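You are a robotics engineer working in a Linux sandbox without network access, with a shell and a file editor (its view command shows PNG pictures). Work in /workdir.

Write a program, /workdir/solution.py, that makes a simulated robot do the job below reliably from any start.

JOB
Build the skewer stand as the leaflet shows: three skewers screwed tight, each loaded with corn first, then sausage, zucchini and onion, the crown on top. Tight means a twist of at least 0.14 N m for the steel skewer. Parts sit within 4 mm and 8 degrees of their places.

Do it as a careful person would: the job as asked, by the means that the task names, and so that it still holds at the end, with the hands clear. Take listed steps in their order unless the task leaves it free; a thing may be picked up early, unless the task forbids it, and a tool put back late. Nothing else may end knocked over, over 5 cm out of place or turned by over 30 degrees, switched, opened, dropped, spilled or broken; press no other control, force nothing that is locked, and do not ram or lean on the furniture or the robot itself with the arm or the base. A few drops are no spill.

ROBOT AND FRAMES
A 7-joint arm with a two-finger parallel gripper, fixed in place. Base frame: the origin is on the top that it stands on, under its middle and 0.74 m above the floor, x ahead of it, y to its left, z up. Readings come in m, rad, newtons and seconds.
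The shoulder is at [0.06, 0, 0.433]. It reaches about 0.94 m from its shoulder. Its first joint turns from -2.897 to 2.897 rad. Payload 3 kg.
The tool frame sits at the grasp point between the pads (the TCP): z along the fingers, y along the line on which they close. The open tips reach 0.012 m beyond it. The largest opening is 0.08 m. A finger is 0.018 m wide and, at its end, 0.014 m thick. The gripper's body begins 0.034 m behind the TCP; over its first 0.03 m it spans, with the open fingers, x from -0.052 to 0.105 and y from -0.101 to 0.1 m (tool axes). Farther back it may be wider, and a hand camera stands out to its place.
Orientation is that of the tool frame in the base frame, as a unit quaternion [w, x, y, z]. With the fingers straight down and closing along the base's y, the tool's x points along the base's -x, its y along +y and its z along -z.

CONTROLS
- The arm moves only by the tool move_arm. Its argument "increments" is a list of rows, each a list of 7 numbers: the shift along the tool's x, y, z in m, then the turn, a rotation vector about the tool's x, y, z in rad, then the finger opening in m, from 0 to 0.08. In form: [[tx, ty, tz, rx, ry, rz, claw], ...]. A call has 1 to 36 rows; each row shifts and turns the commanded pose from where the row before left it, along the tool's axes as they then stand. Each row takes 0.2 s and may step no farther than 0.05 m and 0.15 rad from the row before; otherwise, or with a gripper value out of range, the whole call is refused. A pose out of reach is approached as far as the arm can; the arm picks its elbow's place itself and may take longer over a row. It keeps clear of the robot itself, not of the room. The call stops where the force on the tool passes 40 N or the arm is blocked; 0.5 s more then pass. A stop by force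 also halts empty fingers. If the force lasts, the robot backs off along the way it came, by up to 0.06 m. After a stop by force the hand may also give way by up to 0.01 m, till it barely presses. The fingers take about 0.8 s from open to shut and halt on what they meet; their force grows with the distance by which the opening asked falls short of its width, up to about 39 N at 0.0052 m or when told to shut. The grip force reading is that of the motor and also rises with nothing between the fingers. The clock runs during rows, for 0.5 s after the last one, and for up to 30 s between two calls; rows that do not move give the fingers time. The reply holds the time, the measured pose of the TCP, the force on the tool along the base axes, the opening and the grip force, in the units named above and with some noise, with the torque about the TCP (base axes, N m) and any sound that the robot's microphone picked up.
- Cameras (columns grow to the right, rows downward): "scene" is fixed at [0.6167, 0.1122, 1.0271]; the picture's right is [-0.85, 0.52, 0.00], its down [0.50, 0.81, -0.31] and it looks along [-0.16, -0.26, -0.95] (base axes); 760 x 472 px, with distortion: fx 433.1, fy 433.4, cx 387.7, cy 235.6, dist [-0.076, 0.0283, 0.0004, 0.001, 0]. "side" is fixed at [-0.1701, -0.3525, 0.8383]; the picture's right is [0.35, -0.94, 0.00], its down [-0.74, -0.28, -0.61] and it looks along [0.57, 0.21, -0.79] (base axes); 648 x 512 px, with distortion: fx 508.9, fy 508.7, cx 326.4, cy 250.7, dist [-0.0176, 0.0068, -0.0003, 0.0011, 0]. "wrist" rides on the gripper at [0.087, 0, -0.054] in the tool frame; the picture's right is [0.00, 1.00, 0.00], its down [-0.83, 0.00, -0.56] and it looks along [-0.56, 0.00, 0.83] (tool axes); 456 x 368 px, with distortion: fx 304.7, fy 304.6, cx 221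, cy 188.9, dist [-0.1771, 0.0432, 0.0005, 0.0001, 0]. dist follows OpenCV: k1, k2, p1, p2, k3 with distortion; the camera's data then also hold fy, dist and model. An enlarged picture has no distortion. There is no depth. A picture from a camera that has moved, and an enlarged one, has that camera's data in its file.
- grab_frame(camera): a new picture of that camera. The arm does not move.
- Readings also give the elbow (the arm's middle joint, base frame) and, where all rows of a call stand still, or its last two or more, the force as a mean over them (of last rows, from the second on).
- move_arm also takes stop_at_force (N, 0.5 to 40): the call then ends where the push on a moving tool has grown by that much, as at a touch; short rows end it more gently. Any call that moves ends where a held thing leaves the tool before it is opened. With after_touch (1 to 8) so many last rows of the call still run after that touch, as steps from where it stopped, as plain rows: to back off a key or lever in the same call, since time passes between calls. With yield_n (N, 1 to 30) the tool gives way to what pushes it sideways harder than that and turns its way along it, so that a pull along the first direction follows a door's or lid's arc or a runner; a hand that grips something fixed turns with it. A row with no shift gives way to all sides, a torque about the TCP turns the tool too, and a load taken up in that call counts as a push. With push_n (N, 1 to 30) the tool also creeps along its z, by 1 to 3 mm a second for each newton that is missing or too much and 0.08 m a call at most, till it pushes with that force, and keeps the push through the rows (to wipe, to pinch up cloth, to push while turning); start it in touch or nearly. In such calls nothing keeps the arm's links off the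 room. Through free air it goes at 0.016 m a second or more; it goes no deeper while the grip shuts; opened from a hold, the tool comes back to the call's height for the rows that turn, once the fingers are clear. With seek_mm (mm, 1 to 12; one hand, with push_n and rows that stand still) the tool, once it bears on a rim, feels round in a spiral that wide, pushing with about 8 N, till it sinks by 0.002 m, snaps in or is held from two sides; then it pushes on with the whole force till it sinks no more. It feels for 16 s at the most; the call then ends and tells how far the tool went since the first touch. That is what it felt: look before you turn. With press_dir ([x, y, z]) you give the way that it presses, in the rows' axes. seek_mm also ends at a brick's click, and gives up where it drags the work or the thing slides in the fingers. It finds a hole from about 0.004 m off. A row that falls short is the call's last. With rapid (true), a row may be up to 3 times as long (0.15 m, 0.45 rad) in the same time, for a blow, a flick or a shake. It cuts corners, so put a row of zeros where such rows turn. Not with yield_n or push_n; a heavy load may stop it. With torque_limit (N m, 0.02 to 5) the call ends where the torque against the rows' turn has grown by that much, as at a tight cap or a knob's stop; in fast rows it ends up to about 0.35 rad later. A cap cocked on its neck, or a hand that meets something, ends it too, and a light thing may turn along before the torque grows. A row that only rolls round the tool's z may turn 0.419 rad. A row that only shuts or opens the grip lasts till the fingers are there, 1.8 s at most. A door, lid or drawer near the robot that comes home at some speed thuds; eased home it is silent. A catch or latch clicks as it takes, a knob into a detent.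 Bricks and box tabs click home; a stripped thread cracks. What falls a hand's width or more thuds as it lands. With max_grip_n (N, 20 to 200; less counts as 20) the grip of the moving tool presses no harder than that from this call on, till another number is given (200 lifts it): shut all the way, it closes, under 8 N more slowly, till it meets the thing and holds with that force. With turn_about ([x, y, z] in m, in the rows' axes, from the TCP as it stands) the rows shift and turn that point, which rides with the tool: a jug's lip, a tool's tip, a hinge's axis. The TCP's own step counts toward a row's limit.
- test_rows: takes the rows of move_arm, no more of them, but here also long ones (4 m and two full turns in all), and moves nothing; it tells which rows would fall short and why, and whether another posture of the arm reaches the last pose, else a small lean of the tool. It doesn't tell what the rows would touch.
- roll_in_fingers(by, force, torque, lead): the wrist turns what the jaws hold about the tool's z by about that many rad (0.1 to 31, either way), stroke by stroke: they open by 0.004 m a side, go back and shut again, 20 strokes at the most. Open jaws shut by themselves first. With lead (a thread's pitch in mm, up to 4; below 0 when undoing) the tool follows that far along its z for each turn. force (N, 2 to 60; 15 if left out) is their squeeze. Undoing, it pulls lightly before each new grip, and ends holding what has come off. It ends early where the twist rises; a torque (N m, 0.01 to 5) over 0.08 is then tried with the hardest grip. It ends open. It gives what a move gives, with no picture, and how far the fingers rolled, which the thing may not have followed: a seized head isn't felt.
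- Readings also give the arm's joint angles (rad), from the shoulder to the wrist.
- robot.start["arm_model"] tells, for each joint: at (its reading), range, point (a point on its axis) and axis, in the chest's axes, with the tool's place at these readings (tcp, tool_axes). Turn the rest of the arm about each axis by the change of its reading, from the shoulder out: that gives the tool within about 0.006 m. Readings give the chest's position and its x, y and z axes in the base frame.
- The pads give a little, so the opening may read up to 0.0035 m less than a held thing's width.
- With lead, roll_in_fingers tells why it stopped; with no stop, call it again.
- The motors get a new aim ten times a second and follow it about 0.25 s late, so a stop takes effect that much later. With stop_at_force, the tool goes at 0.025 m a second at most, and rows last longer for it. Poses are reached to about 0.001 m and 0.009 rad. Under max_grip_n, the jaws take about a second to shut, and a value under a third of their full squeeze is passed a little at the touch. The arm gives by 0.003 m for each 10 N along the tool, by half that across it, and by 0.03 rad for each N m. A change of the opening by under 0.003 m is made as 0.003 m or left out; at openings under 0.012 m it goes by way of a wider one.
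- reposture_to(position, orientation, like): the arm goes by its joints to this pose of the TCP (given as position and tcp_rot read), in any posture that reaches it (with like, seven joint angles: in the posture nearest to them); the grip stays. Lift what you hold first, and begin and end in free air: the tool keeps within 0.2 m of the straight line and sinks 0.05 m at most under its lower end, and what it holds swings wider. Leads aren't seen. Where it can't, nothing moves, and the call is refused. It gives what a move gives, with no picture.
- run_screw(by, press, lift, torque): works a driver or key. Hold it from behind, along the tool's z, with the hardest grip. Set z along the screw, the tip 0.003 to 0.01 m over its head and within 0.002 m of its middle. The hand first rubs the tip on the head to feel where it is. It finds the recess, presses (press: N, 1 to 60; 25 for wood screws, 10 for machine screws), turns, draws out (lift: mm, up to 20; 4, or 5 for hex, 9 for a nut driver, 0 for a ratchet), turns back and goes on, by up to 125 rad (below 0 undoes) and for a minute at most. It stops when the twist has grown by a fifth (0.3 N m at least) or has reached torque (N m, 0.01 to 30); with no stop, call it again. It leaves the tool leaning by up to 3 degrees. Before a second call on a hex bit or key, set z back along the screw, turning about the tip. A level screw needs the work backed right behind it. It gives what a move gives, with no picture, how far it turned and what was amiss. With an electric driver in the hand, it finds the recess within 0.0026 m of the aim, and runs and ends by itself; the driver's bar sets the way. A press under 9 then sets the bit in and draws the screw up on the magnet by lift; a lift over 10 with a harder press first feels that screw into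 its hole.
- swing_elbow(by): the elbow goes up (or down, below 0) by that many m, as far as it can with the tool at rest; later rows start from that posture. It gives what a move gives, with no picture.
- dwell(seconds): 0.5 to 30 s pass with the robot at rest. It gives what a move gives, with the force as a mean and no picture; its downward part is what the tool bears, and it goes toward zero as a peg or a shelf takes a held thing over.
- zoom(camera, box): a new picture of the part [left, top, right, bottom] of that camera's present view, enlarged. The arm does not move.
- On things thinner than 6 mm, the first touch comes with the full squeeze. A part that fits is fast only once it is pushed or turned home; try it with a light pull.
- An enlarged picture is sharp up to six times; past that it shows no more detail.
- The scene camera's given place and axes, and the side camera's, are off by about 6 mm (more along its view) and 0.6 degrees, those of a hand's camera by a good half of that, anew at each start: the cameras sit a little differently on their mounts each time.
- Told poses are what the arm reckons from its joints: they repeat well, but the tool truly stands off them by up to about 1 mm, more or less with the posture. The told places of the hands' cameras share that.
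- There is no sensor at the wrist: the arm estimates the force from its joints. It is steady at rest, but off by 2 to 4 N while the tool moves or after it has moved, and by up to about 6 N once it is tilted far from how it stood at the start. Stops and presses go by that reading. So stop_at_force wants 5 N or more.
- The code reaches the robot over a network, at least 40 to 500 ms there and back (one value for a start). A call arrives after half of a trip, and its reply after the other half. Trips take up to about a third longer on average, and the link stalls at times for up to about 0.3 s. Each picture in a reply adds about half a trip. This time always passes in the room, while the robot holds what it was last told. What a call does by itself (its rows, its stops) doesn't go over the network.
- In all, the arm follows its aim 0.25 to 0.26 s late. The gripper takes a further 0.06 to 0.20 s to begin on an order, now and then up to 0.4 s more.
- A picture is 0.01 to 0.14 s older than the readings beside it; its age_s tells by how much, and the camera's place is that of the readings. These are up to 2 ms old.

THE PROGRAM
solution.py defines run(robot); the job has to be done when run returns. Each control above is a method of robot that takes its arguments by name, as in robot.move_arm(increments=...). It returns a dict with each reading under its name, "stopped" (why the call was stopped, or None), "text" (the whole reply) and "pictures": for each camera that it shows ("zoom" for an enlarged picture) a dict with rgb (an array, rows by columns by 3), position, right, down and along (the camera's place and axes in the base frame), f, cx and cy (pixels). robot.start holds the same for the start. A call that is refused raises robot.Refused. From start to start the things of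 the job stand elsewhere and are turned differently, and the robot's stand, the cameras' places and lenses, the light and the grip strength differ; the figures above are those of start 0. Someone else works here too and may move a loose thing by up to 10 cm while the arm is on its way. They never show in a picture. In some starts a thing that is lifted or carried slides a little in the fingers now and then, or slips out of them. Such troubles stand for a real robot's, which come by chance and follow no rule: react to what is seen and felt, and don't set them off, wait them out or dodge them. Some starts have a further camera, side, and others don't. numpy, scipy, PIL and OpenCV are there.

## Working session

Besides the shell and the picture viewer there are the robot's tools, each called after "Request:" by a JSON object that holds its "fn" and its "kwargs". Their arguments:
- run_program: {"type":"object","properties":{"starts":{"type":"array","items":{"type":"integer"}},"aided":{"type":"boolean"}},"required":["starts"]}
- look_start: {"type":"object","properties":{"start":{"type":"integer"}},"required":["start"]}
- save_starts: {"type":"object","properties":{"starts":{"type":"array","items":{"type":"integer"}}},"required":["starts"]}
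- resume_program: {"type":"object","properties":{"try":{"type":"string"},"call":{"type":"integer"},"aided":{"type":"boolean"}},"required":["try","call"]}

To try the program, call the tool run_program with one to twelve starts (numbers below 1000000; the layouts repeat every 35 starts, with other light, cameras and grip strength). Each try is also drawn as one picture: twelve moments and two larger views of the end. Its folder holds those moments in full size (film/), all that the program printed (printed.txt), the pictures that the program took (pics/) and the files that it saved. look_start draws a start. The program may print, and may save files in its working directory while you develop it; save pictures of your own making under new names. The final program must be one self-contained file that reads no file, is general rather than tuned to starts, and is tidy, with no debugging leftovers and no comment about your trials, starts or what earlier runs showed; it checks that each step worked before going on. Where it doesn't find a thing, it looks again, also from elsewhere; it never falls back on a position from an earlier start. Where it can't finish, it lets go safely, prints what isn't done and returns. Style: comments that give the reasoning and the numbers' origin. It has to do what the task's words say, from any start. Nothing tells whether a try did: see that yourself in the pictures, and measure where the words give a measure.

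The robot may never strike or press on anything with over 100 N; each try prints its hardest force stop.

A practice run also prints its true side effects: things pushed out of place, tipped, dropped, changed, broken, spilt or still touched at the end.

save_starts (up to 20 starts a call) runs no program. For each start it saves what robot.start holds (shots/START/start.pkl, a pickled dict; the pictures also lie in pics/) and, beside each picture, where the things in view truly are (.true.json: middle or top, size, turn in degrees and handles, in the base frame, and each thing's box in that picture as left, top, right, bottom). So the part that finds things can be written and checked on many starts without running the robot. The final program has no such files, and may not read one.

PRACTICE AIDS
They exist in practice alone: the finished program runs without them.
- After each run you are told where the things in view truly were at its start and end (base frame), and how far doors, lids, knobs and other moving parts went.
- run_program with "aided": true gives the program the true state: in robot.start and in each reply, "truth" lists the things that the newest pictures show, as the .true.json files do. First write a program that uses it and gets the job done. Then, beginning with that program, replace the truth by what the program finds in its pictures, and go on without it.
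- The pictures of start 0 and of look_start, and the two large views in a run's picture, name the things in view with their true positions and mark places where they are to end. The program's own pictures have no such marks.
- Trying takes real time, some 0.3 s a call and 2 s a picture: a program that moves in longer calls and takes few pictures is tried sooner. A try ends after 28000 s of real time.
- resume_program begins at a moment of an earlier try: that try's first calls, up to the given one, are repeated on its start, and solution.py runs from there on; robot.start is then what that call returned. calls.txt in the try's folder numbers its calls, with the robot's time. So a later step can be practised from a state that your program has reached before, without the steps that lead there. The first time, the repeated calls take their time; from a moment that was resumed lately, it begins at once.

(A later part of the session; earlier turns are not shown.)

```bash
cd /workdir; wc -l src/*.py; ls dev; cat src/a_base.py src/b_view.py
```

```text
   88 src/a_base.py
  105 src/b_view.py
   85 src/c_room.py
  128 src/d_fit.py
  131 src/e_spot.py
   55 src/e_tshapes.py
  198 src/f_world.py
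  127 src/g_arm.py
  271 src/h_plan.py
  213 src/i_scout.py
  161 src/j_hand.py
  138 src/k_job.py
 1700 total
aid.py
ba0.py
brief.sh
c0.py
cal.pkl
common.py
corners.pkl
data.py
dims.py
e1.py
e10.py
e11.py
e12.py
e13.py
e14.py
e15.py
e16.py
e2.py
e3.py
e4.py
e5.py
e6.py
e7.py
e8.py
e9.py
hand.py
lib.py
mk.py
mont.py
rooms.pkl
sub.py
sv.py
t0.py
t1.py
t10.py
t11.py
t12.py
t13.py
t14.py
t15.py
t16.py
t17.py
t18.py
t19.py
t2.py
t20.py
t21.py
t22.py
t23.py
t24.py
t25.py
t26.py
t27.py
t28.py
t29.py
t3.py
t30.py
t31.py
t32.py
t33.py
t34.py
t35.py
t4.py
t5.py
t6.py
t7.py
t8.py
t8b.py
t9.py
trace.py
"""Build the upright skewer stand of the leaflet.

The hand camera surveys the table, is calibrated on the pan, and then looks at each part
again just before it is taken and just before it is put on. Lengths are in m, angles in
rad; a pose is a 4 x 4 matrix. Sizes of parts, room and hand were measured in calibrated
pictures, except where a comment names the robot's description.
"""
from collections import namedtuple
from functools import cache
from itertools import chain, permutations, product, repeat

import cv2
import numpy as np
from scipy.spatial import cKDTree
from scipy.spatial.transform import Rotation

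UP = np.array([0.0, 0.0, 1.0])
TURN = 2 * np.pi


# ---------------------------------------------------------------------------- geometry

def pose(position=(0, 0, 0), turn=(0, 0, 0)):
    """A pose from a position and either a rotation vector or a matrix of axes."""
    result = np.eye(4)
    result[:3, :3] = turn if np.ndim(turn) == 2 else Rotation.from_rotvec(turn).as_matrix()
    result[:3, 3] = position
    return result


def place(frame, points):
    return np.asarray(points) @ frame[:3, :3].T + frame[:3, 3]


def inverse(frame):
    return pose(-frame[:3, 3] @ frame[:3, :3], frame[:3, :3].T)


def shifted(frame, by):
    return pose(by) @ frame


def rotation_vector(matrix):
    return Rotation.from_matrix(matrix[:3, :3]).as_rotvec()


def unit(vectors):
    return vectors / (np.linalg.norm(vectors, axis=-1, keepdims=True) + 1e-12)


def dot(a, b):
    return (a * b).sum(-1, keepdims=True)


def heading(vector):
    return np.arctan2(vector[1], vector[0])


def level(angle):
    """The level unit vector with this heading."""
    return np.stack([np.cos(angle), np.sin(angle), np.zeros_like(angle)], -1)


def wrap(angle, period=TURN):
    return (angle + period / 2) % period - period / 2


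def tilt(frame):
    return np.arccos(np.clip(frame[2, 2], -1, 1))


def apart(a, b):
    """Distance on the table's plane."""
    return np.linalg.norm(np.asarray(a)[..., :2] - np.asarray(b)[..., :2], axis=-1)


def circle(radius, height, count=48, centre=(0, 0, 0)):
    return radius * level(np.arange(count) * TURN / count) + height * UP + centre


def line(start, end, step):
    count = int(np.ceil(np.linalg.norm(np.subtract(end, start)) / step)) + 1
    return np.linspace(start, end, count)


def ramp(value, low, high):
    """0 at low, 1 at high and straight between."""
    return np.clip((value - low) / (high - low), 0, 1)


# ---------------------------------------------------------------------------- pictures

class Camera:
    """What all pictures of the hand camera share: its true seat and its colour cast."""

    def __init__(self, start):
        model = start["arm_model"]
        tool = pose(start["position"], np.transpose(model["tool_axes"]))
        self.seat = inverse(tool) @ self.told_pose(start["pictures"]["wrist"])
        self.error = np.eye(4)
        self.doubt = 0.005  # how far the told place may be off until it is calibrated
        self.wood = np.zeros(2)

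    @staticmethod
    def told_pose(picture):
        axes = np.stack([picture[name] for name in ("right", "down", "along")], 1)
        return pose(picture["position"], Rotation.from_matrix(axes).as_matrix())


class View:
    """One picture of the hand camera, read by points in the base frame."""

    def __init__(self, picture, camera, opening):
        self.camera, self.opening = camera, opening
        self.told = camera.told_pose(picture)
        self.tool = self.told @ inverse(camera.seat)
        self.focal = np.array([picture["f"], picture.get("fy", picture["f"])])
        self.middle = np.array([picture["cx"], picture["cy"]])
        self.distortion = picture.get("dist", (0, 0, 0, 0, 0))
        self.rgb = cv2.GaussianBlur(picture["rgb"].astype(np.float32), (0, 0), 0.7)
        self.open = np.ones(self.rgb.shape[:2], np.uint8)
        self.open[:2], self.open[-2:], self.open[:, :2], self.open[:, -2:] = 0, 0, 0, 0
        for side in (-1, 1):
            self.hide(place(self.tool, self.finger(side)))

    def finger(self, side):
        """Corners round a finger, in tool axes, grown by the doubt in the camera's seat."""
        grow, inner = self.camera.doubt, self.opening / 2
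        return [(x * (0.011 + grow), side * (inner + y), z)
                for x in (-1, 1)
                for y, z in ((-grow, 0.013 + grow), (0.016 + grow, 0.013 + grow),
                             (-grow, -0.03), (0.03 + grow, -0.03))]

    def hide(self, corners):
        """Leave out the part of the picture that a near body with these corners covers."""
        hull = cv2.convexHull(np.round(self.pixels(corners)).astype(np.int32))
        cv2.fillConvexPoly(self.open, hull, 0)

    @property
    def pose(self):
        return self.told @ self.camera.error

    @property
    def eye(self):
        return self.pose[:3, 3]

    def footprint(self):
        """Middle and half the side of a square that holds what the view shows of the table."""
        axis = self.pose[:3, 2]
        reach = self.eye[2] / max(-axis[2], 0.6)
        return self.eye + reach * axis, min(0.9 * reach, 0.45)

    def pixels(self, points, error=None):
        frame = self.pose if error is None else self.told @ error
        local = (np.asarray(points) - frame[:3, 3]) @ frame[:3, :3]
        flat = local[..., :2] / np.maximum(local[..., 2:], 1e-4)
        # The lens model holds only inside the picture: keep what lies far out, far out.
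        x, y = flat[..., 0].clip(-3, 3), flat[..., 1].clip(-3, 3)
        k1, k2, p1, p2, k3 = self.distortion
        r2 = np.minimum(x * x + y * y, 1.6)
        gain = 1 + r2 * (k1 + r2 * (k2 + r2 * k3))
        bent = np.stack([x * gain + 2 * p1 * x * y + p2 * (r2 + 2 * x * x),
                         y * gain + 2 * p2 * x * y + p1 * (r2 + 2 * y * y)], -1)
        return bent * self.focal + self.middle

    def read(self, pixels):
        """Colours at a grid of pixels, and whether each is in open view."""
        grid = np.atleast_2d(pixels.T).T.astype(np.float32).reshape(len(pixels), -1, 2)
        rgb = cv2.remap(self.rgb, grid, None, cv2.INTER_LINEAR, borderMode=cv2.BORDER_REPLICATE)
        seen = cv2.remap(self.open, grid, None, cv2.INTER_NEAREST) > 0
        return rgb.reshape(*pixels.shape[:-1], 3), seen.reshape(pixels.shape[:-1])

    def tones(self, points):
        """Brightness, warmth and pinkness at these points, and whether each is seen.

        All three are logarithms, so shadow changes only the first. Warmth (red over blue)
        and pinkness (red and blue over green) count from the table's wood, which takes out
        the colour cast of the light and the camera.
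        """
        rgb, seen = self.read(self.pixels(points))
        red, green, blue = np.moveaxis(np.log(rgb + 4), -1, 0)
        return Tones((red + green + blue) / 3, red - blue - self.camera.wood[0],
                     red + blue - 2 * green - self.camera.wood[1], seen)


Tones = namedtuple("Tones", "bright warm pink seen")


def plan_grid(centre, half, cell, height):
    """Points of a level square, as rows by columns by 3."""
    steps = np.arange(-half, half + cell / 2, cell)
    x, y = np.meshgrid(steps + centre[0], steps + centre[1])
    return np.stack([x, y, np.full_like(x, height)], -1)
```

```bash
cd /workdir; cat src/c_room.py src/d_fit.py
```

```text
# ---------------------------------------------------------------------------- the room

def plan_of(views, cell):
    """A plan of the table's plane: each cell has the tones of the view most nearly above."""
    points = plan_grid((0.3, 0.0), 0.95, cell, 0.0)
    nearest = np.full(points.shape[:2], np.inf)
    layers = np.zeros((3, *nearest.shape), np.float32)
    for view in views:
        tones = view.tones(points)
        distance = np.where(tones.seen, apart(points, view.eye), np.inf)
        layers = np.where(distance < nearest, tones[:3], layers)
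        nearest = np.minimum(nearest, distance)
    return points, Tones(*layers, np.isfinite(nearest))


def wood_colour(views):
    """Warmth and pinkness of the table: of all bright colours near the robot, the commonest."""
    points, plan = plan_of(views, 0.01)
    near = plan.seen & (apart(points, (0, 0)) < 0.6)
    near &= plan.bright > np.percentile(plan.bright[near], 80) - 0.7
    near &= plan.warm > np.percentile(plan.warm[near], 35)
    return views[0].camera.wood + [np.median(plan.warm[near]), np.median(plan.pink[near])]


# The table stands in a corner. Its own axes start there: x along the side wall, y along the
# back wall. The leaflet, an A3 card, leans towards the back wall.
TABLE_DEPTH = 0.795
LEAFLET_FROM, LEAFLET_TO, LEAFLET_FOOT = 0.232, 0.662, 0.19
LEAFLET_LEAN, LEAFLET_TOP = np.radians(30), 0.26
LEAFLET = np.array([(LEAFLET_FOOT - height * np.tan(LEAFLET_LEAN), side, height) for side, height in (
    (LEAFLET_FROM, 0), (LEAFLET_TO, 0), (LEAFLET_TO, LEAFLET_TOP), (LEAFLET_FROM, LEAFLET_TOP))])
BOARD_HEIGHT = 0.009
BOARD = np.array([[0.207, 0.112, -0.01], [0.498, 0.33, BOARD_HEIGHT]])  # the cutting board
WORK_WIDTH = 0.92  # beyond it stand the jars and the leaflet of another job
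BORDERS = [  # where the wood ends at something pale, with the wood on the left
    ((0.05, 0, 0), (TABLE_DEPTH - 0.02, 0, 0)),
    ((LEAFLET_FOOT, LEAFLET_TO, 0), (LEAFLET_FOOT, LEAFLET_FROM, 0)),
    ((-0.005, 0.95, 0), (-0.005, 0.02, 0)),
]


def find_corner(views):
    """The pose of the table's corner, from a search of all places and headings."""
    cell = 0.01
    points, plan = plan_of(views, cell)
    wood = np.where(plan.seen, ramp(plan.warm, -0.4, -0.15) - 0.5, 0).astype(np.float32)
    wood[plan.warm > 0.55] = 0  # floor and cupboards are browner still and tell nothing
    best_score, best = -np.inf, None
    for angle in np.radians(np.arange(0, 360, 2)):
        pattern = np.zeros((201, 201), np.float32)
        for (start, end), step in product(BORDERS, (-4, -3, -2, -1, 1, 2, 3, 4)):
            inward = level(heading(np.subtract(end, start)) + TURN / 4)
            strip = place(pose(turn=angle * UP), line(start, end, cell) + step * cell * inward)
            column, row, _ = np.round(strip / cell).astype(int).T + 100
            pattern[row, column] = np.sign(step)
        score = cv2.filter2D(wood, -1, pattern, borderType=cv2.BORDER_CONSTANT)
        if score.max() > best_score:
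            best_score, best = score.max(), pose(points.reshape(-1, 3)[score.argmax()], angle * UP)
    return best


def corner_shape(eye):
    """The foot of the side wall and of the leaflet: the two that the hand comes close to."""
    return np.vstack([straight_edge(start, end, COOLER, 0.006) for start, end in BORDERS[:2]])


def leaflet_shape(eye):
    a, b, c, d = LEAFLET
    return np.vstack([straight_edge(a, b, WARMER, 0.008), straight_edge(b, c, DARKER, 0.004),
                      straight_edge(c, d, ANY, 0.008), straight_edge(d, a, DARKER, 0.004)])


def board_shape(eye):
    corners = Box(*BOARD).corners[[1, 5, 7, 3, 1]]
    return np.vstack([straight_edge(start, end, WARMER, 0.006) for start, end in zip(corners, corners[1:])])


def find_room(views):
    """Leaflet and board stand square to the walls, but not always in the same place."""
    corner = fit(corner_shape, find_corner(views), views, (0.01, 0.01, 0, 0, 0, 0.025), 0.03, slack=0.002).pose
    leaflet = fit(leaflet_shape, corner, views, (0.005, 0.025, 0, 0, 0, 0.005), 0.06, slack=0.002).pose
    board = fit(board_shape, corner, views, (0.012, 0.012, 0, 0, 0, 0.005), 0.03, slack=0.002).pose
    return Room(corner, leaflet, board)


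# ---------------------------------------------------------------------------- fitting outlines

# A shape is a function of the eye's place (in the shape's axes) that lists the edges in sight.
# Walking along an edge, its inside is on the left. The contrast says how brightness, warmth
# and pinkness change from the inside out; ANY takes whatever change there is.
ANY, BRIGHTER, DARKER, WARMER, COOLER = (0, 0, 0), (1, 0, 0), (-1, 0, 0), (0, 1, 0), (0, -1, 0)
TONE_AXES = np.array([[1 / 3, 1 / 3, 1 / 3], [1, 0, -1], [1, -2, 1]])
CLEAR_EDGE = 0.12  # change over two pixels; grain alone stays under half of it
Fit = namedtuple("Fit", "pose support count")


def edge(points, along, contrast):
    return np.hstack([points, np.broadcast_to(along, np.shape(points)),
                      np.broadcast_to(contrast, np.shape(points))])


def straight_edge(start, end, contrast, step=0.002):
    return edge(line(start, end, step), np.subtract(end, start), contrast)


def round_edge(radius, height, contrast, centre=(0, 0, 0), count=48, keep=None):
    """A level circle; keep picks its points by their outward directions and places."""
    outward, points = circle(1, 0, count), circle(radius, height, count, centre)
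    edges = edge(points, np.cross(UP, outward), contrast)
    return edges if keep is None else edges[keep(outward, points)]


def facing(eye, low, high):
    """Picks the points of a circle by the cosine between their outward direction and the eye."""
    def keep(outward, points):
        sight = (eye - points) / np.linalg.norm(eye - points, axis=1, keepdims=True)
        cosine = (outward * sight).sum(1)
        return (cosine >= low) & (cosine <= high)
    return keep


class Probe:
    """Strength of the picture's edges across each point of a shape, as a view shows it."""

    def __init__(self, view, shape, frame, reach):
        edges = shape(place(inverse(frame), view.eye))
        body, along, contrast = edges[:, :3], edges[:, 3:6], edges[:, 6:]
        pixels = view.pixels(place(frame, body))
        tangent = view.pixels(place(frame, body + 1e-4 * along)) - pixels
        tangent /= np.linalg.norm(tangent, axis=1, keepdims=True) + 1e-12
        normal = tangent[:, ::-1] * [-1, 1]
        depth = np.linalg.norm(place(frame, body) - view.eye, axis=1)
        self.scale = np.median(depth) / view.focal[0]  # m for each pixel
        self.half = int(np.clip(reach / self.scale, 3, 45))
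        across = np.arange(-self.half - 1, self.half + 2)[None, :, None] * normal[:, None]
        strips = [view.read(pixels[:, None] + across + side * tangent[:, None]) for side in (-1.5, 0, 1.5)]
        rgb, seen = np.mean([strip[0] for strip in strips], 0), strips[1][1]
        slope = (rgb[:, 2:] - rgb[:, :-2]) / (rgb.mean(1, keepdims=True) + 8) @ TONE_AXES.T
        strength = np.where(contrast.any(1)[:, None], (slope * contrast[:, None]).sum(2),
                            np.linalg.norm(slope * [1, 0.7, 0.5], axis=2))
        strength *= seen[:, 2:] & seen[:, :-2]
        use = seen[:, self.half - 1:self.half + 4].all(1)
        self.strength, self.use = strength[use], use
        # How far each point moves across its edge, in pixels, as the shape's pose (six
        # numbers) and the camera's seat (six more) change.
        nudges = [pose(step[:3], step[3:]) for step in np.eye(6) * 1e-5]
        moved = [view.pixels(place(frame @ nudge, body)) for nudge in nudges]
        moved += [view.pixels(place(frame, body), view.camera.error @ nudge) for nudge in nudges]
        self.gain = ((np.array(moved) - pixels) * normal).sum(2).T[use] / 1e-5

    def score(self, changes, blur):
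        """For each trial change, how much edge there is within blur (m) of the moved points."""
        width = max(blur / self.scale, 0.5)
        near = cv2.dilate(self.strength.clip(0, 2.5 * CLEAR_EDGE), np.ones((1, 1 + 2 * int(width / 2))))
        near = cv2.GaussianBlur(near, (2 * int(width) + 3, 1), width / 2 + 0.3)
        near[:, [0, -1]] = 0
        index = np.round(changes @ self.gain.T).astype(int).clip(-self.half, self.half) + self.half
        return near[np.arange(len(near)), index].sum(1)

    def peaks(self):
        """Where the best edge lies for each point (m, outward), and whether it is a clear one."""
        strength, rows = self.strength, np.arange(len(self.strength))
        offset = np.arange(-self.half, self.half + 1)
        index = (strength * np.exp(-0.5 * (offset / self.half) ** 2))[:, 1:-1].argmax(1) + 1
        before, peak, after = (strength[rows, index + k] for k in (-1, 0, 1))
        fine = 0.5 * (after - before) / np.maximum(2 * peak - before - after, 1e-6)
        clear = (peak > CLEAR_EDGE / 2) & (peak >= before) & (peak >= after)
        return (offset[index] + fine.clip(-0.5, 0.5)) * self.scale, clear * ramp(peak, 0, CLEAR_EDGE)


def fit(shape, guess, views, doubt, reach, seat_doubt=np.zeros(6), slack=0.0004):
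    """Move a shape from its guessed pose till its edges lie on those in the views.

    doubt holds the spreads of the guess (shifts, then turns, in the shape's axes; 0 holds
    one fast) and reach how far its edges may be off. With seat_doubt the camera's seat is
    corrected too. slack is how far a real edge may lie from the ideal one.
    """
    camera, seat = views[0].camera, views[0].camera.error
    spread, change = np.r_[doubt, seat_doubt], np.zeros(12)

    def probes(within):
        camera.error = seat @ pose(change[6:9], change[9:])
        frame = guess @ pose(change[:3], change[3:6])
        found = (Probe(view, shape, frame, within) for view in views)
        return frame, [probe for probe in found if len(probe.gain) >= 8]

    # Textures hold many false edges, so random trials of the whole outline come first,
    # ever closer round the best so far.
    random = np.random.default_rng(0)
    for share in (1, 0.5, 0.25):
        seen = probes(reach * share)[1]
        trials = random.normal(size=(1500, 12)) * spread * share
        trials[0] = 0
        score = sum((probe.score(trials, reach * share / 5) for probe in seen), np.zeros(len(trials)))
        change += trials[score.argmax()]
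    # Then least squares. Errors along an outline are not independent: a view counts as a
    # dozen points, however many were read.
    for share in (4, 3, 2, 1.5, 1, 1):
        normal, right = np.eye(12), -change / np.maximum(spread, 1e-12)
        for probe in probes(max(2 * slack * share, 0.0))[1]:
            offset, clear = probe.peaks()
            limit = max(slack, probe.scale / 2)
            weight = clear / (1 + (offset / (limit * share)) ** 2) ** 2 * 12 / len(offset) / limit ** 2
            gain = probe.gain * probe.scale * spread
            normal, right = normal + gain.T * weight @ gain, right + gain.T * weight @ offset
        change += np.linalg.solve(normal, right) * spread
    frame, seen = probes(2 * slack)
    hits = [(clear > 0.5) & (abs(offset) < max(2 * slack, 1.2 * probe.scale))
            for probe in seen for offset, clear in [probe.peaks()]]
    hits = np.concatenate(hits + [np.zeros(0)])
    return Fit(frame, hits.mean() if len(hits) else 0.0, len(hits))
```

```bash
cd /workdir; cat src/e_spot.py src/e_tshapes.py
```

```text
# ---------------------------------------------------------------------------- the parts

# Every part's own axes start at the middle of its underside, with z up.
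PAN_RADIUS, PAN_HEIGHT = 0.085, 0.018
HANDLE_END, HANDLE_SIDE = 0.1074, 0.022
HANDLE_UNDERSIDE, HANDLE_TOP = 0.0135, 0.0165
STUD_CIRCLE, STUD_TOP = 0.042, 0.025
FOOT_RADIUS, FOOT_HEIGHT = 0.0135, 0.018
ROD_RADIUS, SKEWER_LENGTH = 0.003, 0.156
HOLE_RADIUS = 0.004
RING_RADIUS, RING_HEIGHT = 0.0105, 0.004  # the crown's three rings
KNOB_RADIUS, KNOB_TOP = 0.011, 0.034

# face: radius of the cut face; warm and pink: the range of that face's colour, from near and far.
Food = namedtuple("Food", "radius height face warm pink")
FOODS = {  # in the leaflet's order
    "corn": Food(0.023, 0.028, 0.0212, (0.45, 1.5), (-1.5, -0.55)),
    "sausage": Food(0.016, 0.026, 0.016, (-0.1, 0.1), (0.3, 0.4)),
    "zucchini": Food(0.0215, 0.022, 0.0211, (-0.38, -0.25), (-0.19, -0.11)),
    "onion": Food(0.023, 0.024, 0.0217, (-0.6, -0.45), (0.22, 0.3)),
}
Sighting = namedtuple("Sighting", "score pose")
CELL = 0.0015


def ring_mean(layer, inner, outer, cell=CELL):
    """For each cell of a plan, the layer's mean over a ring round it."""
    distance = apart(plan_grid((0, 0), np.ceil(outer / cell) * cell, cell, 0), (0, 0))
    kernel = ramp(distance, outer + cell / 2, outer - cell / 2)
    kernel *= ramp(distance, inner - cell / 2, inner + cell / 2) if inner else 1
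    return cv2.filter2D(layer.astype(np.float32), -1, kernel / kernel.sum(), borderType=cv2.BORDER_CONSTANT)


def summits(score, points, least, spacing, cell=CELL):
    """The places where a score peaks above least, best first."""
    size = 2 * int(spacing / cell) + 1
    score = score.astype(np.float32)
    tops = (score >= cv2.dilate(score, np.ones((size, size)))) & (score > least)
    return sorted(zip(score[tops], points[tops]), key=lambda top: -top[0])


def likeness(tones, food):
    """How well tones fit a food's cut face: 1 within its range, and falling off outside."""
    warm, pink = tones.warm - tones.warm.clip(*food.warm), tones.pink - tones.pink.clip(*food.pink)
    return tones.seen * np.exp(-0.5 * ((warm / 0.19) ** 2 + (pink / 0.115) ** 2))


def steel(tones):
    """Bare steel mirrors the ceiling: it is far cooler than wood, and not dark."""
    return tones.seen * ramp(tones.warm, -0.25, -0.45)


def spot_food(view, kind, centre, half):
    """Slices lying flat: a disc of the cut face's colour with a dark hole, which lids lack."""
    food = FOODS[kind]
    inner = 0.014 if kind == "corn" else 0.006  # corn has a pale core
    points = plan_grid(centre, half, CELL, food.height + BOARD_HEIGHT / 2)
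    tones = view.tones(points)
    hole = ring_mean(tones.bright, 0.006, 0.009) - ring_mean(tones.bright, 0, 0.003)
    score = ring_mean(likeness(tones, food), inner, food.radius - 0.004) * hole.clip(0, 1)
    found = []
    for _, point in summits(score, points, 0.08, 0.012):
        # Edges and print pass that test on average; a slice passes it on all eight sides.
        rim = view.tones(circle(0.0075, 0, 32, point))
        ring = view.tones(circle((inner + food.radius - 0.004) / 2, 0, 32, point))
        depth = rim.bright.reshape(8, -1).mean(1).min() - view.tones(circle(0.002, 0, 8, point)).bright.mean()
        sides = np.sort(likeness(ring, food).reshape(8, -1).mean(1))
        value = rim.seen.all() * ramp(depth, 0.03, 0.25) * (sides.mean() + sides[1]) / 2
        found.append(Sighting(value, pose(point - (food.height + BOARD_HEIGHT / 2) * UP)))
    return found


def spot_skewers(view, centre, half):
    """Standing skewers: the foot's top is a small cool disc with warmer things all round."""
    points = plan_grid(centre, half, CELL, FOOT_HEIGHT)
    tones = view.tones(points)
    step = ring_mean(tones.warm, 0.016, 0.021) - ring_mean(tones.warm, 0.005, 0.012)
    score = ring_mean(steel(tones), 0.005, 0.012) * ramp(step, 0.1, 0.7)
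    score *= ramp(ring_mean(steel(tones), 0.017, 0.022), 0.5, 0.15)
    score *= ramp(ring_mean(tones.pink, 0.005, 0.012), 0.4, 0.25) * (ring_mean(tones.seen, 0, 0.018) > 0.9)
    return [Sighting(value, pose(point - FOOT_HEIGHT * UP))
            for value, point in summits(score, points, 0.2, 0.015)]


def spot_crown(view, centre, half):
    """A red knob with three steel arms round it."""
    points = plan_grid(centre, half, CELL, 0.03)
    tones = view.tones(points)
    red = tones.seen * ramp(tones.pink, 0.25, 0.6)
    found = []
    for _, point in summits(ring_mean(red, 0, 0.007) - ring_mean(red, 0.016, 0.022), points, 0.3, 0.015):
        angles = np.radians(np.arange(0, 360, 3))
        spokes = level(angles)[:, None] * np.linspace(0.018, 0.036, 8)[:, None] + [*point[:2], 0.004]
        around = view.tones(spokes)
        arms = (steel(around) + 0.4 * ~around.seen).mean(1).reshape(3, -1).mean(0)
        contrast = arms - np.roll(arms, len(arms) // 2)
        contrast = contrast + np.roll(contrast, 1) + np.roll(contrast, -1)
        if contrast.max() / 3 > 0.2:
            found.append(Sighting(contrast.max() / 3, pose([*point[:2], 0], angles[contrast.argmax()] * UP)))
    return found


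def spot_pan(view, centre, half):
    """A large dark, colourless disc; x points along its handle."""
    cell = 0.003
    points = plan_grid(centre, half, cell, PAN_HEIGHT)
    tones = view.tones(points)
    if not tones.seen.any():
        return []
    usual = np.percentile(tones.bright[tones.seen], 75)

    def iron(tones):
        return steel(tones) * ramp(tones.bright, usual - 0.3, usual - 0.6)

    score = ring_mean(iron(tones), 0.068, 0.082, cell) - ring_mean(iron(tones), 0.089, 0.103, cell)
    found = []
    for value, point in summits(score, points, 0.45, 0.05, cell):
        angles = np.radians(np.arange(0, 360, 2))
        tab = np.array(list(product(np.linspace(0.09, 0.104, 4), np.linspace(-0.018, 0.018, 9), [-0.003])))
        handle = iron(view.tones(np.array([place(pose(point, a * UP), tab) for a in angles]))).mean(1)
        found.append(Sighting(value * handle.max(), pose(point - PAN_HEIGHT * UP, angles[handle.argmax()] * UP)))
    return found


def spot(view, kind, centre, half, least=0.3):
    """Parts of a kind that the view shows in a square round a place, best first."""
    special = {"pan": spot_pan, "skewer": spot_skewers, "crown": spot_crown}
    found = special[kind](view, centre, half) if kind in special else spot_food(view, kind, centre, half)
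    return sorted((one for one in found if one.score >= least), key=lambda one: -one.score)


def pan_shape(eye):
    """The dark pan's outline against the table: its rim and the handle that is flush with it."""
    contrast = np.add(BRIGHTER, 0.5 * np.array(WARMER))

    def beside_handle(low, high):
        return lambda outward, points: facing(eye, low, high)(outward, points) & (outward[:, 0] < 0.95)

    edges = [round_edge(PAN_RADIUS, PAN_HEIGHT, contrast, count=120, keep=beside_handle(-1, 0)),
             round_edge(PAN_RADIUS, 0.0, contrast, count=120, keep=beside_handle(0.1, 1))]
    for start, end in (((0.087, -HANDLE_SIDE), (HANDLE_END - 0.003, -HANDLE_SIDE)),
                       ((HANDLE_END - 0.003, HANDLE_SIDE), (0.087, HANDLE_SIDE)),
                       ((HANDLE_END, -0.016), (HANDLE_END, 0.016))):
        along = np.subtract(end, start)
        side_in_sight = (eye[:2] - start) @ [along[1], -along[0]] > 0
        height = HANDLE_UNDERSIDE if side_in_sight else HANDLE_TOP
        edges.append(straight_edge((*start, height), (*end, height), contrast, 0.001 if along[0] else 0.004))
    return np.vstack(edges)


def drum(eye, radius, low, high, contrast, waist=None):
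    """The outline of an upright cylinder, which may bulge to a waist, and the rim of its top."""
    waist = waist or radius
    spread = np.arccos(min(waist / np.linalg.norm(eye[:2]), 1))
    right, left = (waist * level(heading(eye) + side * spread) for side in (1, -1))
    a, b = (low + share * (high - low) for share in (0.25, 0.75))
    return np.vstack([round_edge(radius, high, contrast, count=36, keep=facing(eye, -1, 0)),
                      round_edge(radius, high, ANY, count=36, keep=facing(eye, 0, 1)),
                      round_edge(radius, low, contrast, count=36, keep=facing(eye, 0.15, 1)),
                      straight_edge(right + a * UP, right + b * UP, contrast, 0.004),
                      straight_edge(left + b * UP, left + a * UP, contrast, 0.004)])


def slice_shape(food):
    def shape(eye):
        return np.vstack([round_edge(HOLE_RADIUS, food.height, BRIGHTER, count=30),
                          drum(eye, food.face, 0.0, food.height, ANY, food.radius)])
    return shape


def skewer_shape(eye):
    """Only the top of the foot shows well: its side and the rod mirror the table."""
    return round_edge(FOOT_RADIUS, FOOT_HEIGHT, ANY)


def crown_shape(eye):
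    edges = [drum(eye, KNOB_RADIUS, 0.012, KNOB_TOP, ANY)]
    for ring in circle(STUD_CIRCLE, 0, 3):
        edges += [round_edge(HOLE_RADIUS, RING_HEIGHT, ANY, ring, 16),
                  round_edge(RING_RADIUS, RING_HEIGHT, ANY, ring, 24, lambda outward, _: outward @ unit(ring) > -0.8)]
    return np.vstack(edges)


SHAPES = {"skewer": skewer_shape, "crown": crown_shape, **{kind: slice_shape(food) for kind, food in FOODS.items()}}
```

```bash
cd /workdir; cat src/f_world.py src/g_arm.py
```

```text
# ---------------------------------------------------------------------------- clearance

SHOULDER = np.array([0.06, 0.0, 0.433])  # from the robot's description
# Twist is the hand's heading less that of the arm; at 0 the camera is on the robot's side.
# The last joint allows -119 to 209 degrees, of which 14 at each end are kept in reserve.
TWIST_MIDDLE, TWIST_PLAY = np.radians(45), np.radians(150)
PLATE = np.array([[-0.19, -0.13, 0.06], [0.157, 0.217, 0.102]])  # the robot's foot plate
THIRDS = np.array([pose(turn=k * TURN / 3 * UP) for k in range(3)])
AMPLE = 0.03  # any wider gap is as good as this one


class Box:
    """A block in some frame's axes, with its edges rounded by a radius."""

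    def __init__(self, low, high, frame=np.eye(4), rounding=0.0):
        self.pose, self.rounding = frame @ pose(np.add(low, high) / 2), rounding
        self.half = (np.subtract(high, low) / 2 - rounding).clip(0)
        self.corners = place(self.pose, np.unique(self.half * list(product((-1, 1), repeat=3)), axis=0))

    def distance_within(self, points):
        """Distance of points given in the block's own axes; below 0 inside."""
        beyond = abs(points) - self.half
        return np.linalg.norm(beyond.clip(0), axis=-1) + beyond.max(-1).clip(max=0) - self.rounding

    def distance(self, points):
        return self.distance_within(place(inverse(self.pose), points))


def hand_boxes(opening):
    """The hand and wrist in tool axes."""
    boxes = [
        Box((-0.022, -0.102, -0.10), (0.022, 0.102, -0.034), rounding=0.008),  # body
        Box((-0.053, -0.015, -0.083), (-0.02, 0.015, -0.045), rounding=0.003),  # cable socket
        Box((0.02, -0.005, -0.098), (0.085, 0.005, -0.071)),  # camera stalk
        Box((-0.013,) * 3, (0.013,) * 3, pose((0.094, 0, -0.068), (0, -0.597, 0))),  # camera
        Box((-0.044, -0.044, -0.156), (0.044, 0.044, -0.104), rounding=0.026),  # last link
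        Box((-0.03, -0.094, -0.145), (0.03, 0, -0.10), rounding=0.02),  # its grip
        Box((-0.007, 0.03, -0.128), (0.007, 0.098, -0.09), rounding=0.007),  # the cable
        Box((-0.046, -0.046, -0.30), (0.046, 0.046, -0.11), rounding=0.046),  # its motor
    ]
    for side in (pose(), pose(turn=np.pi * UP)):
        boxes.append(Box((-0.009, opening / 2, -0.012), (0.009, opening / 2 + 0.014, 0.012), side))
        boxes.append(Box((-0.011, opening / 2, -0.037), (0.011, opening / 2 + 0.027, -0.012), side))
    return boxes


def drums(kind):
    """A part as upright cylinders: the middle of each one's underside, its radius and its height."""
    if kind in FOODS:
        return [(np.zeros(3), *FOODS[kind][:2])]
    if kind == "skewer":
        return [(np.zeros(3), FOOT_RADIUS, FOOT_HEIGHT), (np.zeros(3), ROD_RADIUS, SKEWER_LENGTH)]
    if kind == "pan":
        return ([(np.zeros(3), PAN_RADIUS, PAN_HEIGHT)]
                + [((HANDLE_END - 0.01, side * (HANDLE_SIDE - 0.01), 0), 0.011, PAN_HEIGHT) for side in (-1, 1)]
                + [(stud, ROD_RADIUS, STUD_TOP) for stud in -circle(STUD_CIRCLE, 0, 3)])
    return ([(np.zeros(3), KNOB_RADIUS, KNOB_TOP)]
            + [(ring, RING_RADIUS, RING_HEIGHT) for ring in circle(STUD_CIRCLE, 0, 3)]
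            + [(arm, 0.007, 2 * RING_HEIGHT) for arm in circle(STUD_CIRCLE / 2, 0, 3)])


def part_boxes(kind, frame):
    return [Box((-radius, -radius, 0), (radius, radius, height), frame @ pose(middle), min(radius, height) / 2.5)
            for middle, radius, height in drums(kind)]


@cache
def part_points(kind):
    """Points on a part's surface, 0.012 apart at most, so that no finger fits between."""
    return np.vstack([circle(radius, z, 3 + int(radius / 0.002), middle)
                      for middle, radius, height in drums(kind) for z in line([0], [height], 0.012)[:, 0]])


def hide_part(view, kind, frame):
    for middle, radius, height in drums(kind):
        view.hide(place(frame, np.vstack([circle(radius + 0.002, z, 12, middle) for z in (-0.001, height + 0.002)])))


class Posture:
    """The arm's posture for each of some tool poses, with the elbow up or swung to the left.

    The lengths are those of the arm's model: 0.327 from shoulder to elbow, 0.393 on to the
    wrist, 0.088 across to the last joint and 0.207 along that to the TCP. The forearm's own
    axis runs 0.212 rad steeper than the line from elbow to wrist.
    """
    UPPER, FORE, STRETCHED = 0.3266, 0.3928, 0.7194

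    def __init__(self, tools, swing=0.0):
        axis = tools[:, :3, 2]
        behind = tools[:, :3, 3] - 0.207 * axis
        hinge = left = unit(np.cross(UP, behind - SHOULDER))
        for _ in range(4):
            aside = unit(np.cross(hinge, axis))
            wrist = behind + 0.088 * aside
            span = np.linalg.norm(wrist - SHOULDER, axis=1, keepdims=True)
            out, left = (wrist - SHOULDER) / span, unit(np.cross(UP, wrist - SHOULDER))
            above = np.cos(swing) * np.cross(out, left) + np.sin(swing) * left
            left = np.cross(above, out)
            bend = np.arccos(((span ** 2 + self.FORE ** 2 - self.UPPER ** 2) / (2 * span * self.FORE)).clip(-1, 1))
            forearm = np.cos(bend + 0.212) * out - np.sin(bend + 0.212) * above
            # Where forearm and tool are nearly in line, the elbow gives way instead of the hinge.
            across = np.cross(forearm, axis)
            hinge = unit(across * np.sign(dot(across, left)) + 0.25 * left)
        elbow = wrist - self.FORE * (np.cos(bend) * out - np.sin(bend) * above)
        self.span = span[:, 0]
        self.wrist_bend = np.arctan2(dot(np.cross(forearm, axis), hinge), dot(forearm, axis))[:, 0]
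        self.twist = np.arctan2(-dot(tools[:, :3, 0], hinge), dot(tools[:, :3, 0], aside))[:, 0]
        balls = [(wrist - back * forearm + side * hinge, 0.05)  # the forearm bulges to the left
                 for back in (0, 0.08, 0.16) for side in (0, 0.04, 0.08)]
        balls += [(wrist - back * forearm, 0.065) for back in (0.24, 0.32)]
        balls += [(elbow + side * left, 0.07) for side in (-0.05, 0.05)]
        self.balls = np.stack([centre for centre, _ in balls], 1)
        self.radii = np.array([radius for _, radius in balls])

    def possible(self):
        """Whether the joints allow each pose: their ranges in the model, less a margin."""
        return ((self.span > 0.222) & (self.span < self.STRETCHED - 0.003) & (self.wrist_bend > -0.45)
                & (abs(wrap(self.twist - TWIST_MIDDLE)) < TWIST_PLAY))


class Room:
    """What stands fast: blocks, and points on the edges that could poke the hand's flat sides."""

    def __init__(self, corner, leaflet, board):
        self.corner, self.frames = corner, (leaflet, board)
        slope = pose((LEAFLET_FOOT, 0, 0), (0, -LEAFLET_LEAN, 0))
        length = LEAFLET_TOP / np.cos(LEAFLET_LEAN)
        self.leaflet = Box((-0.13, LEAFLET_FROM, 0), (0, LEAFLET_TO, length), leaflet @ slope)
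        self.board, self.plate = Box(*BOARD, board), Box(*PLATE)
        self.fixtures = [
            Box((-1, -1, -1), (2, 0, 2), corner),  # side wall
            Box((-1, -1, -1), (-0.005, 2, 2), corner),  # back wall
            Box((-1, 0.3, 0.23), (0.03, 2, 2), corner),  # its window frame
            self.leaflet,
            Box((-0.13, WORK_WIDTH, 0), (0, 2, length), corner @ slope),  # the other leaflet
            Box((0, WORK_WIDTH, 0), (0.52, 2, 0.13), corner),  # the jars
        ]
        self.robot = [self.plate, Box((-0.085, -0.085, -0.43), (0.085, 0.085, 0.1), pose(SHOULDER), 0.085)]
        rim = self.plate.corners[[1, 3, 7, 5, 1]]
        self.points = np.vstack([line(*place(leaflet, LEAFLET[side]), 0.006) for side in ([0, 3], [1, 2])]
                                + [line(a, b, 0.012) - drop * UP for a, b in zip(rim, rim[1:]) for drop in (0, 0.04)])

    def distance(self, points, blocks=None):
        return np.min([block.distance(points) for block in blocks or self.fixtures + self.robot], 0)

    def headroom(self, points):
        """How far points are above the table or the cutting board."""
        return np.minimum(points[..., 2], self.board.distance(points))

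    def rests(self, kind, frame):
        """How a part seen about here may lie, the likeliest first: flat, or propped on the board's edge."""
        spot, yaw = frame[:3, 3] * [1, 1, 0], heading(frame[:3, 0]) * UP
        local, half = place(inverse(self.board.pose), spot) * [1, 1, 0], self.board.half
        beyond = (abs(local) - half)[:2].max()
        found = [pose(spot + BOARD_HEIGHT * UP * (beyond < 0), yaw)]
        if kind in FOODS and -0.005 < beyond < FOODS[kind].radius + 0.015:
            radius, height = FOODS[kind][:2]
            outward = self.board.pose[:3, :3] @ unit((local - local.clip(0.01 - half, half - 0.01)) * [1, 1, 0])
            # Propped up, its top face lies about 0.007 farther out than its underside.
            lean = np.arctan(BOARD_HEIGHT / (radius + np.clip(beyond - 0.007, 0, radius)))
            propped = pose(spot + np.sin(lean) * (radius * UP - height * outward), lean * np.cross(UP, outward))
            found.insert(0 if 0.004 < beyond < radius + 0.003 else 1, propped)
        return found

    def in_line(self, eye, point):
        """Whether neither the leaflet nor the plate lies between an eye and a point."""
        return self.distance(line(eye, point, 0.005), [self.leaflet, self.plate]).min() > 0

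    def on_table(self, point, margin=0.0):
        x, y, _ = place(inverse(self.corner), point)
        return margin < x < TABLE_DEPTH - margin and margin < y < WORK_WIDTH - margin

    def clearance(self, tools, boxes, points):
        """For each tool pose, the least gap from arm and boxes to the room or these points."""
        gap = least_over_corners(self.distance, tools, boxes)
        points = np.vstack([points, self.points])
        tall = cKDTree(points[points[:, 2] > PLATE[1, 2] + 0.001])
        for swing in (-0.1, 0.3):  # the arm picks its elbow's place itself, mostly between these
            arm = Posture(tools, swing)
            to_arm = np.minimum(self.distance(arm.balls, self.fixtures), tall.query(arm.balls)[0]) - arm.radii
            gap = np.minimum(gap, to_arm.min(1))
        tree = cKDTree(points)
        for box in boxes:
            frames = tools @ box.pose
            near = tree.query_ball_point(frames[:, :3, 3], np.linalg.norm(box.half) + box.rounding + AMPLE)
            owner = np.repeat(np.arange(len(tools)), [len(some) for some in near])
            offset = points[np.concatenate(near).astype(int)] - frames[owner, :3, 3]
            np.minimum.at(gap, owner, box.distance_within(np.einsum("ni,nij->nj", offset, frames[owner, :3, :3])))
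        return np.minimum(gap, AMPLE)


def least_over_corners(distance, tools, boxes):
    """For each tool pose, the least of a distance over the rounded corners of these boxes."""
    corners = np.vstack([box.corners for box in boxes])
    rounding = np.concatenate([np.full(len(box.corners), box.rounding) for box in boxes])
    return (distance(corners @ tools[:, :3, :3].transpose(0, 2, 1) + tools[:, None, :3, 3]) - rounding).min(1)


# ---------------------------------------------------------------------------- the arm

FINGERS_DOWN = pose(turn=np.diag([-1.0, 1.0, -1.0]))
TOUCH = 6.0  # N; the force reading wanders by up to 4 N in motion


def bearing(point):
    return heading(point - SHOULDER)


def hand_pose(position, twist, pitch=0.0):
    """Fingers down; with a pitch above 0 the hand leans away from its camera."""
    position = np.asarray(position, float)
    return pose(position, (bearing(position) + twist) * UP) @ FINGERS_DOWN @ pose(turn=(0, pitch, 0))


def polar(tool):
    """A tool pose as bearing, radius, height, twist and lean (two numbers)."""
    position, turn = tool[:3, 3], (tool @ FINGERS_DOWN)[:3, :3]
    _, _, z, w = Rotation.from_matrix(turn).as_quat()
    yaw = 2 * np.arctan2(z, w)
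    lean = rotation_vector(pose(turn=-yaw * UP)[:3, :3] @ turn)
    twist = wrap(yaw - bearing(position) - TWIST_MIDDLE) + TWIST_MIDDLE
    return np.array([bearing(position), apart(position, SHOULDER), position[2], twist, *lean[:2]])


def from_polar(numbers):
    angle, radius, height, twist, *lean = numbers
    position = SHOULDER * [1, 1, 0] + radius * level(angle) + height * UP
    return pose(position, (angle + twist) * UP) @ pose(turn=(*lean, 0)) @ FINGERS_DOWN


def arc(start, end):
    """Poses from one to another, round the shoulder and within the last joint's range."""
    a, b = polar(start), polar(end)
    change = b - a
    length = np.linalg.norm([change[0] * max(a[1], b[1]), change[1], change[2]])
    angle = abs(change[0] + change[3]) + np.linalg.norm(change[4:])
    count = int(np.ceil(max(length / 0.045, angle / 0.135, 1e-9)))
    return [from_polar(a + change * k / count) for k in range(1, count + 1)]


def straight(start, end):
    shift, turn = end[:3, 3] - start[:3, 3], rotation_vector(end @ inverse(start))
    count = int(np.ceil(max(np.linalg.norm(shift) / 0.049, np.linalg.norm(turn) / 0.148, 1e-9)))
    return [pose(start[:3, 3] + shift * k / count, pose(turn=turn * k / count)[:3, :3] @ start[:3, :3])
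            for k in range(1, count + 1)]


class Arm:
    """Moves are worked out from the measured pose, so that errors do not add up."""

    def __init__(self, robot):
        self.robot, self.reading = robot, robot.start
        self.opening = min(robot.start["opening"], 0.08)

    @property
    def tool(self):
        w, x, y, z = self.reading["tcp_rot"]
        return pose(self.reading["position"], Rotation.from_quat([x, y, z, w]).as_matrix())

    def rows(self, poses, start=None, openings=None):
        """The robot rounds each row to four decimals, so each row makes up for those before it."""
        reached, rows = self.tool if start is None else start, []
        for goal, opening in zip(poses, openings or repeat(self.opening)):
            step = inverse(reached) @ goal
            row = np.r_[step[:3, 3], rotation_vector(step), opening].round(4)
            reached = reached @ pose(row[:3], row[3:6])
            rows.append(row.tolist())
        return rows

    def send(self, rows, **options):
        """Run rows; returns whether they ran to their end."""
        for first in range(0, len(rows), 36):
            self.reading = self.robot.move_arm(increments=rows[first:first + 36], **options)
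            if self.reading["stopped"]:
                return False
        return True

    def still(self, count):
        return [[0.0] * 6 + [float(self.opening)]] * count

    def follow(self, poses, rest=0, **options):
        """Go through these poses in steps that a row allows, then stand for some rows."""
        steps = [step for a, b in zip([self.tool, *poses], poses) for step in straight(a, b)]
        return self.send(self.rows(steps) + self.still(rest), **options)

    def steer(self, point, target, steps):
        """Sink by 0.001 at a time, bringing a point of the tool over a target.

        The joints stick and slip by about 0.001 of the tool's way, so corrections at rest
        only hunt to and fro. In steady small steps the arm follows to 0.0002.
        """
        for count in range(steps):
            off = (target - place(self.tool, point)) * [1, 1, 0]
            if count and np.linalg.norm(off) < 0.0003:
                break
            self.follow([shifted(self.tool, (0.7 if count else 1) * off - 0.001 * UP)])

    def sink(self, depth, gently=0.0):
        """Go straight down till something is touched; over the first part in steps of 0.001."""
        stops = [*np.arange(0.001, min(gently, depth), 0.001), depth]
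        return self.follow([shifted(self.tool, -stop * UP) for stop in stops], stop_at_force=TOUCH)

    def grip(self, opening, **options):
        self.opening = opening
        self.send(self.still(1), **options)

    def reaches(self, poses):
        """Ask the robot whether it can follow these poses."""
        picks = np.unique(np.linspace(0, len(poses) - 1, 36).astype(int))
        reply = self.robot.test_rows(increments=self.rows([poses[k] for k in picks]))
        return "every row is in reach" in reply["text"]

    def swing_to(self, goal):
        """Go by the joints into the posture with the elbow straight above the forearm.

        On long sweeps by rows the elbow drifts aside, towards the post of the robot's stand.
        """
        x, y, z, w = map(float, Rotation.from_matrix(goal[:3, :3]).as_quat())
        angle, _, _, twist, _, _ = map(float, polar(goal))
        self.reading = self.robot.reposture_to(
            position=[float(value) for value in goal[:3, 3]], orientation=[w, x, y, z],
            like=[angle, -0.4, 0.0, 2.3, 0.0, 1.5, -twist])
        self.send(self.still(1))
```

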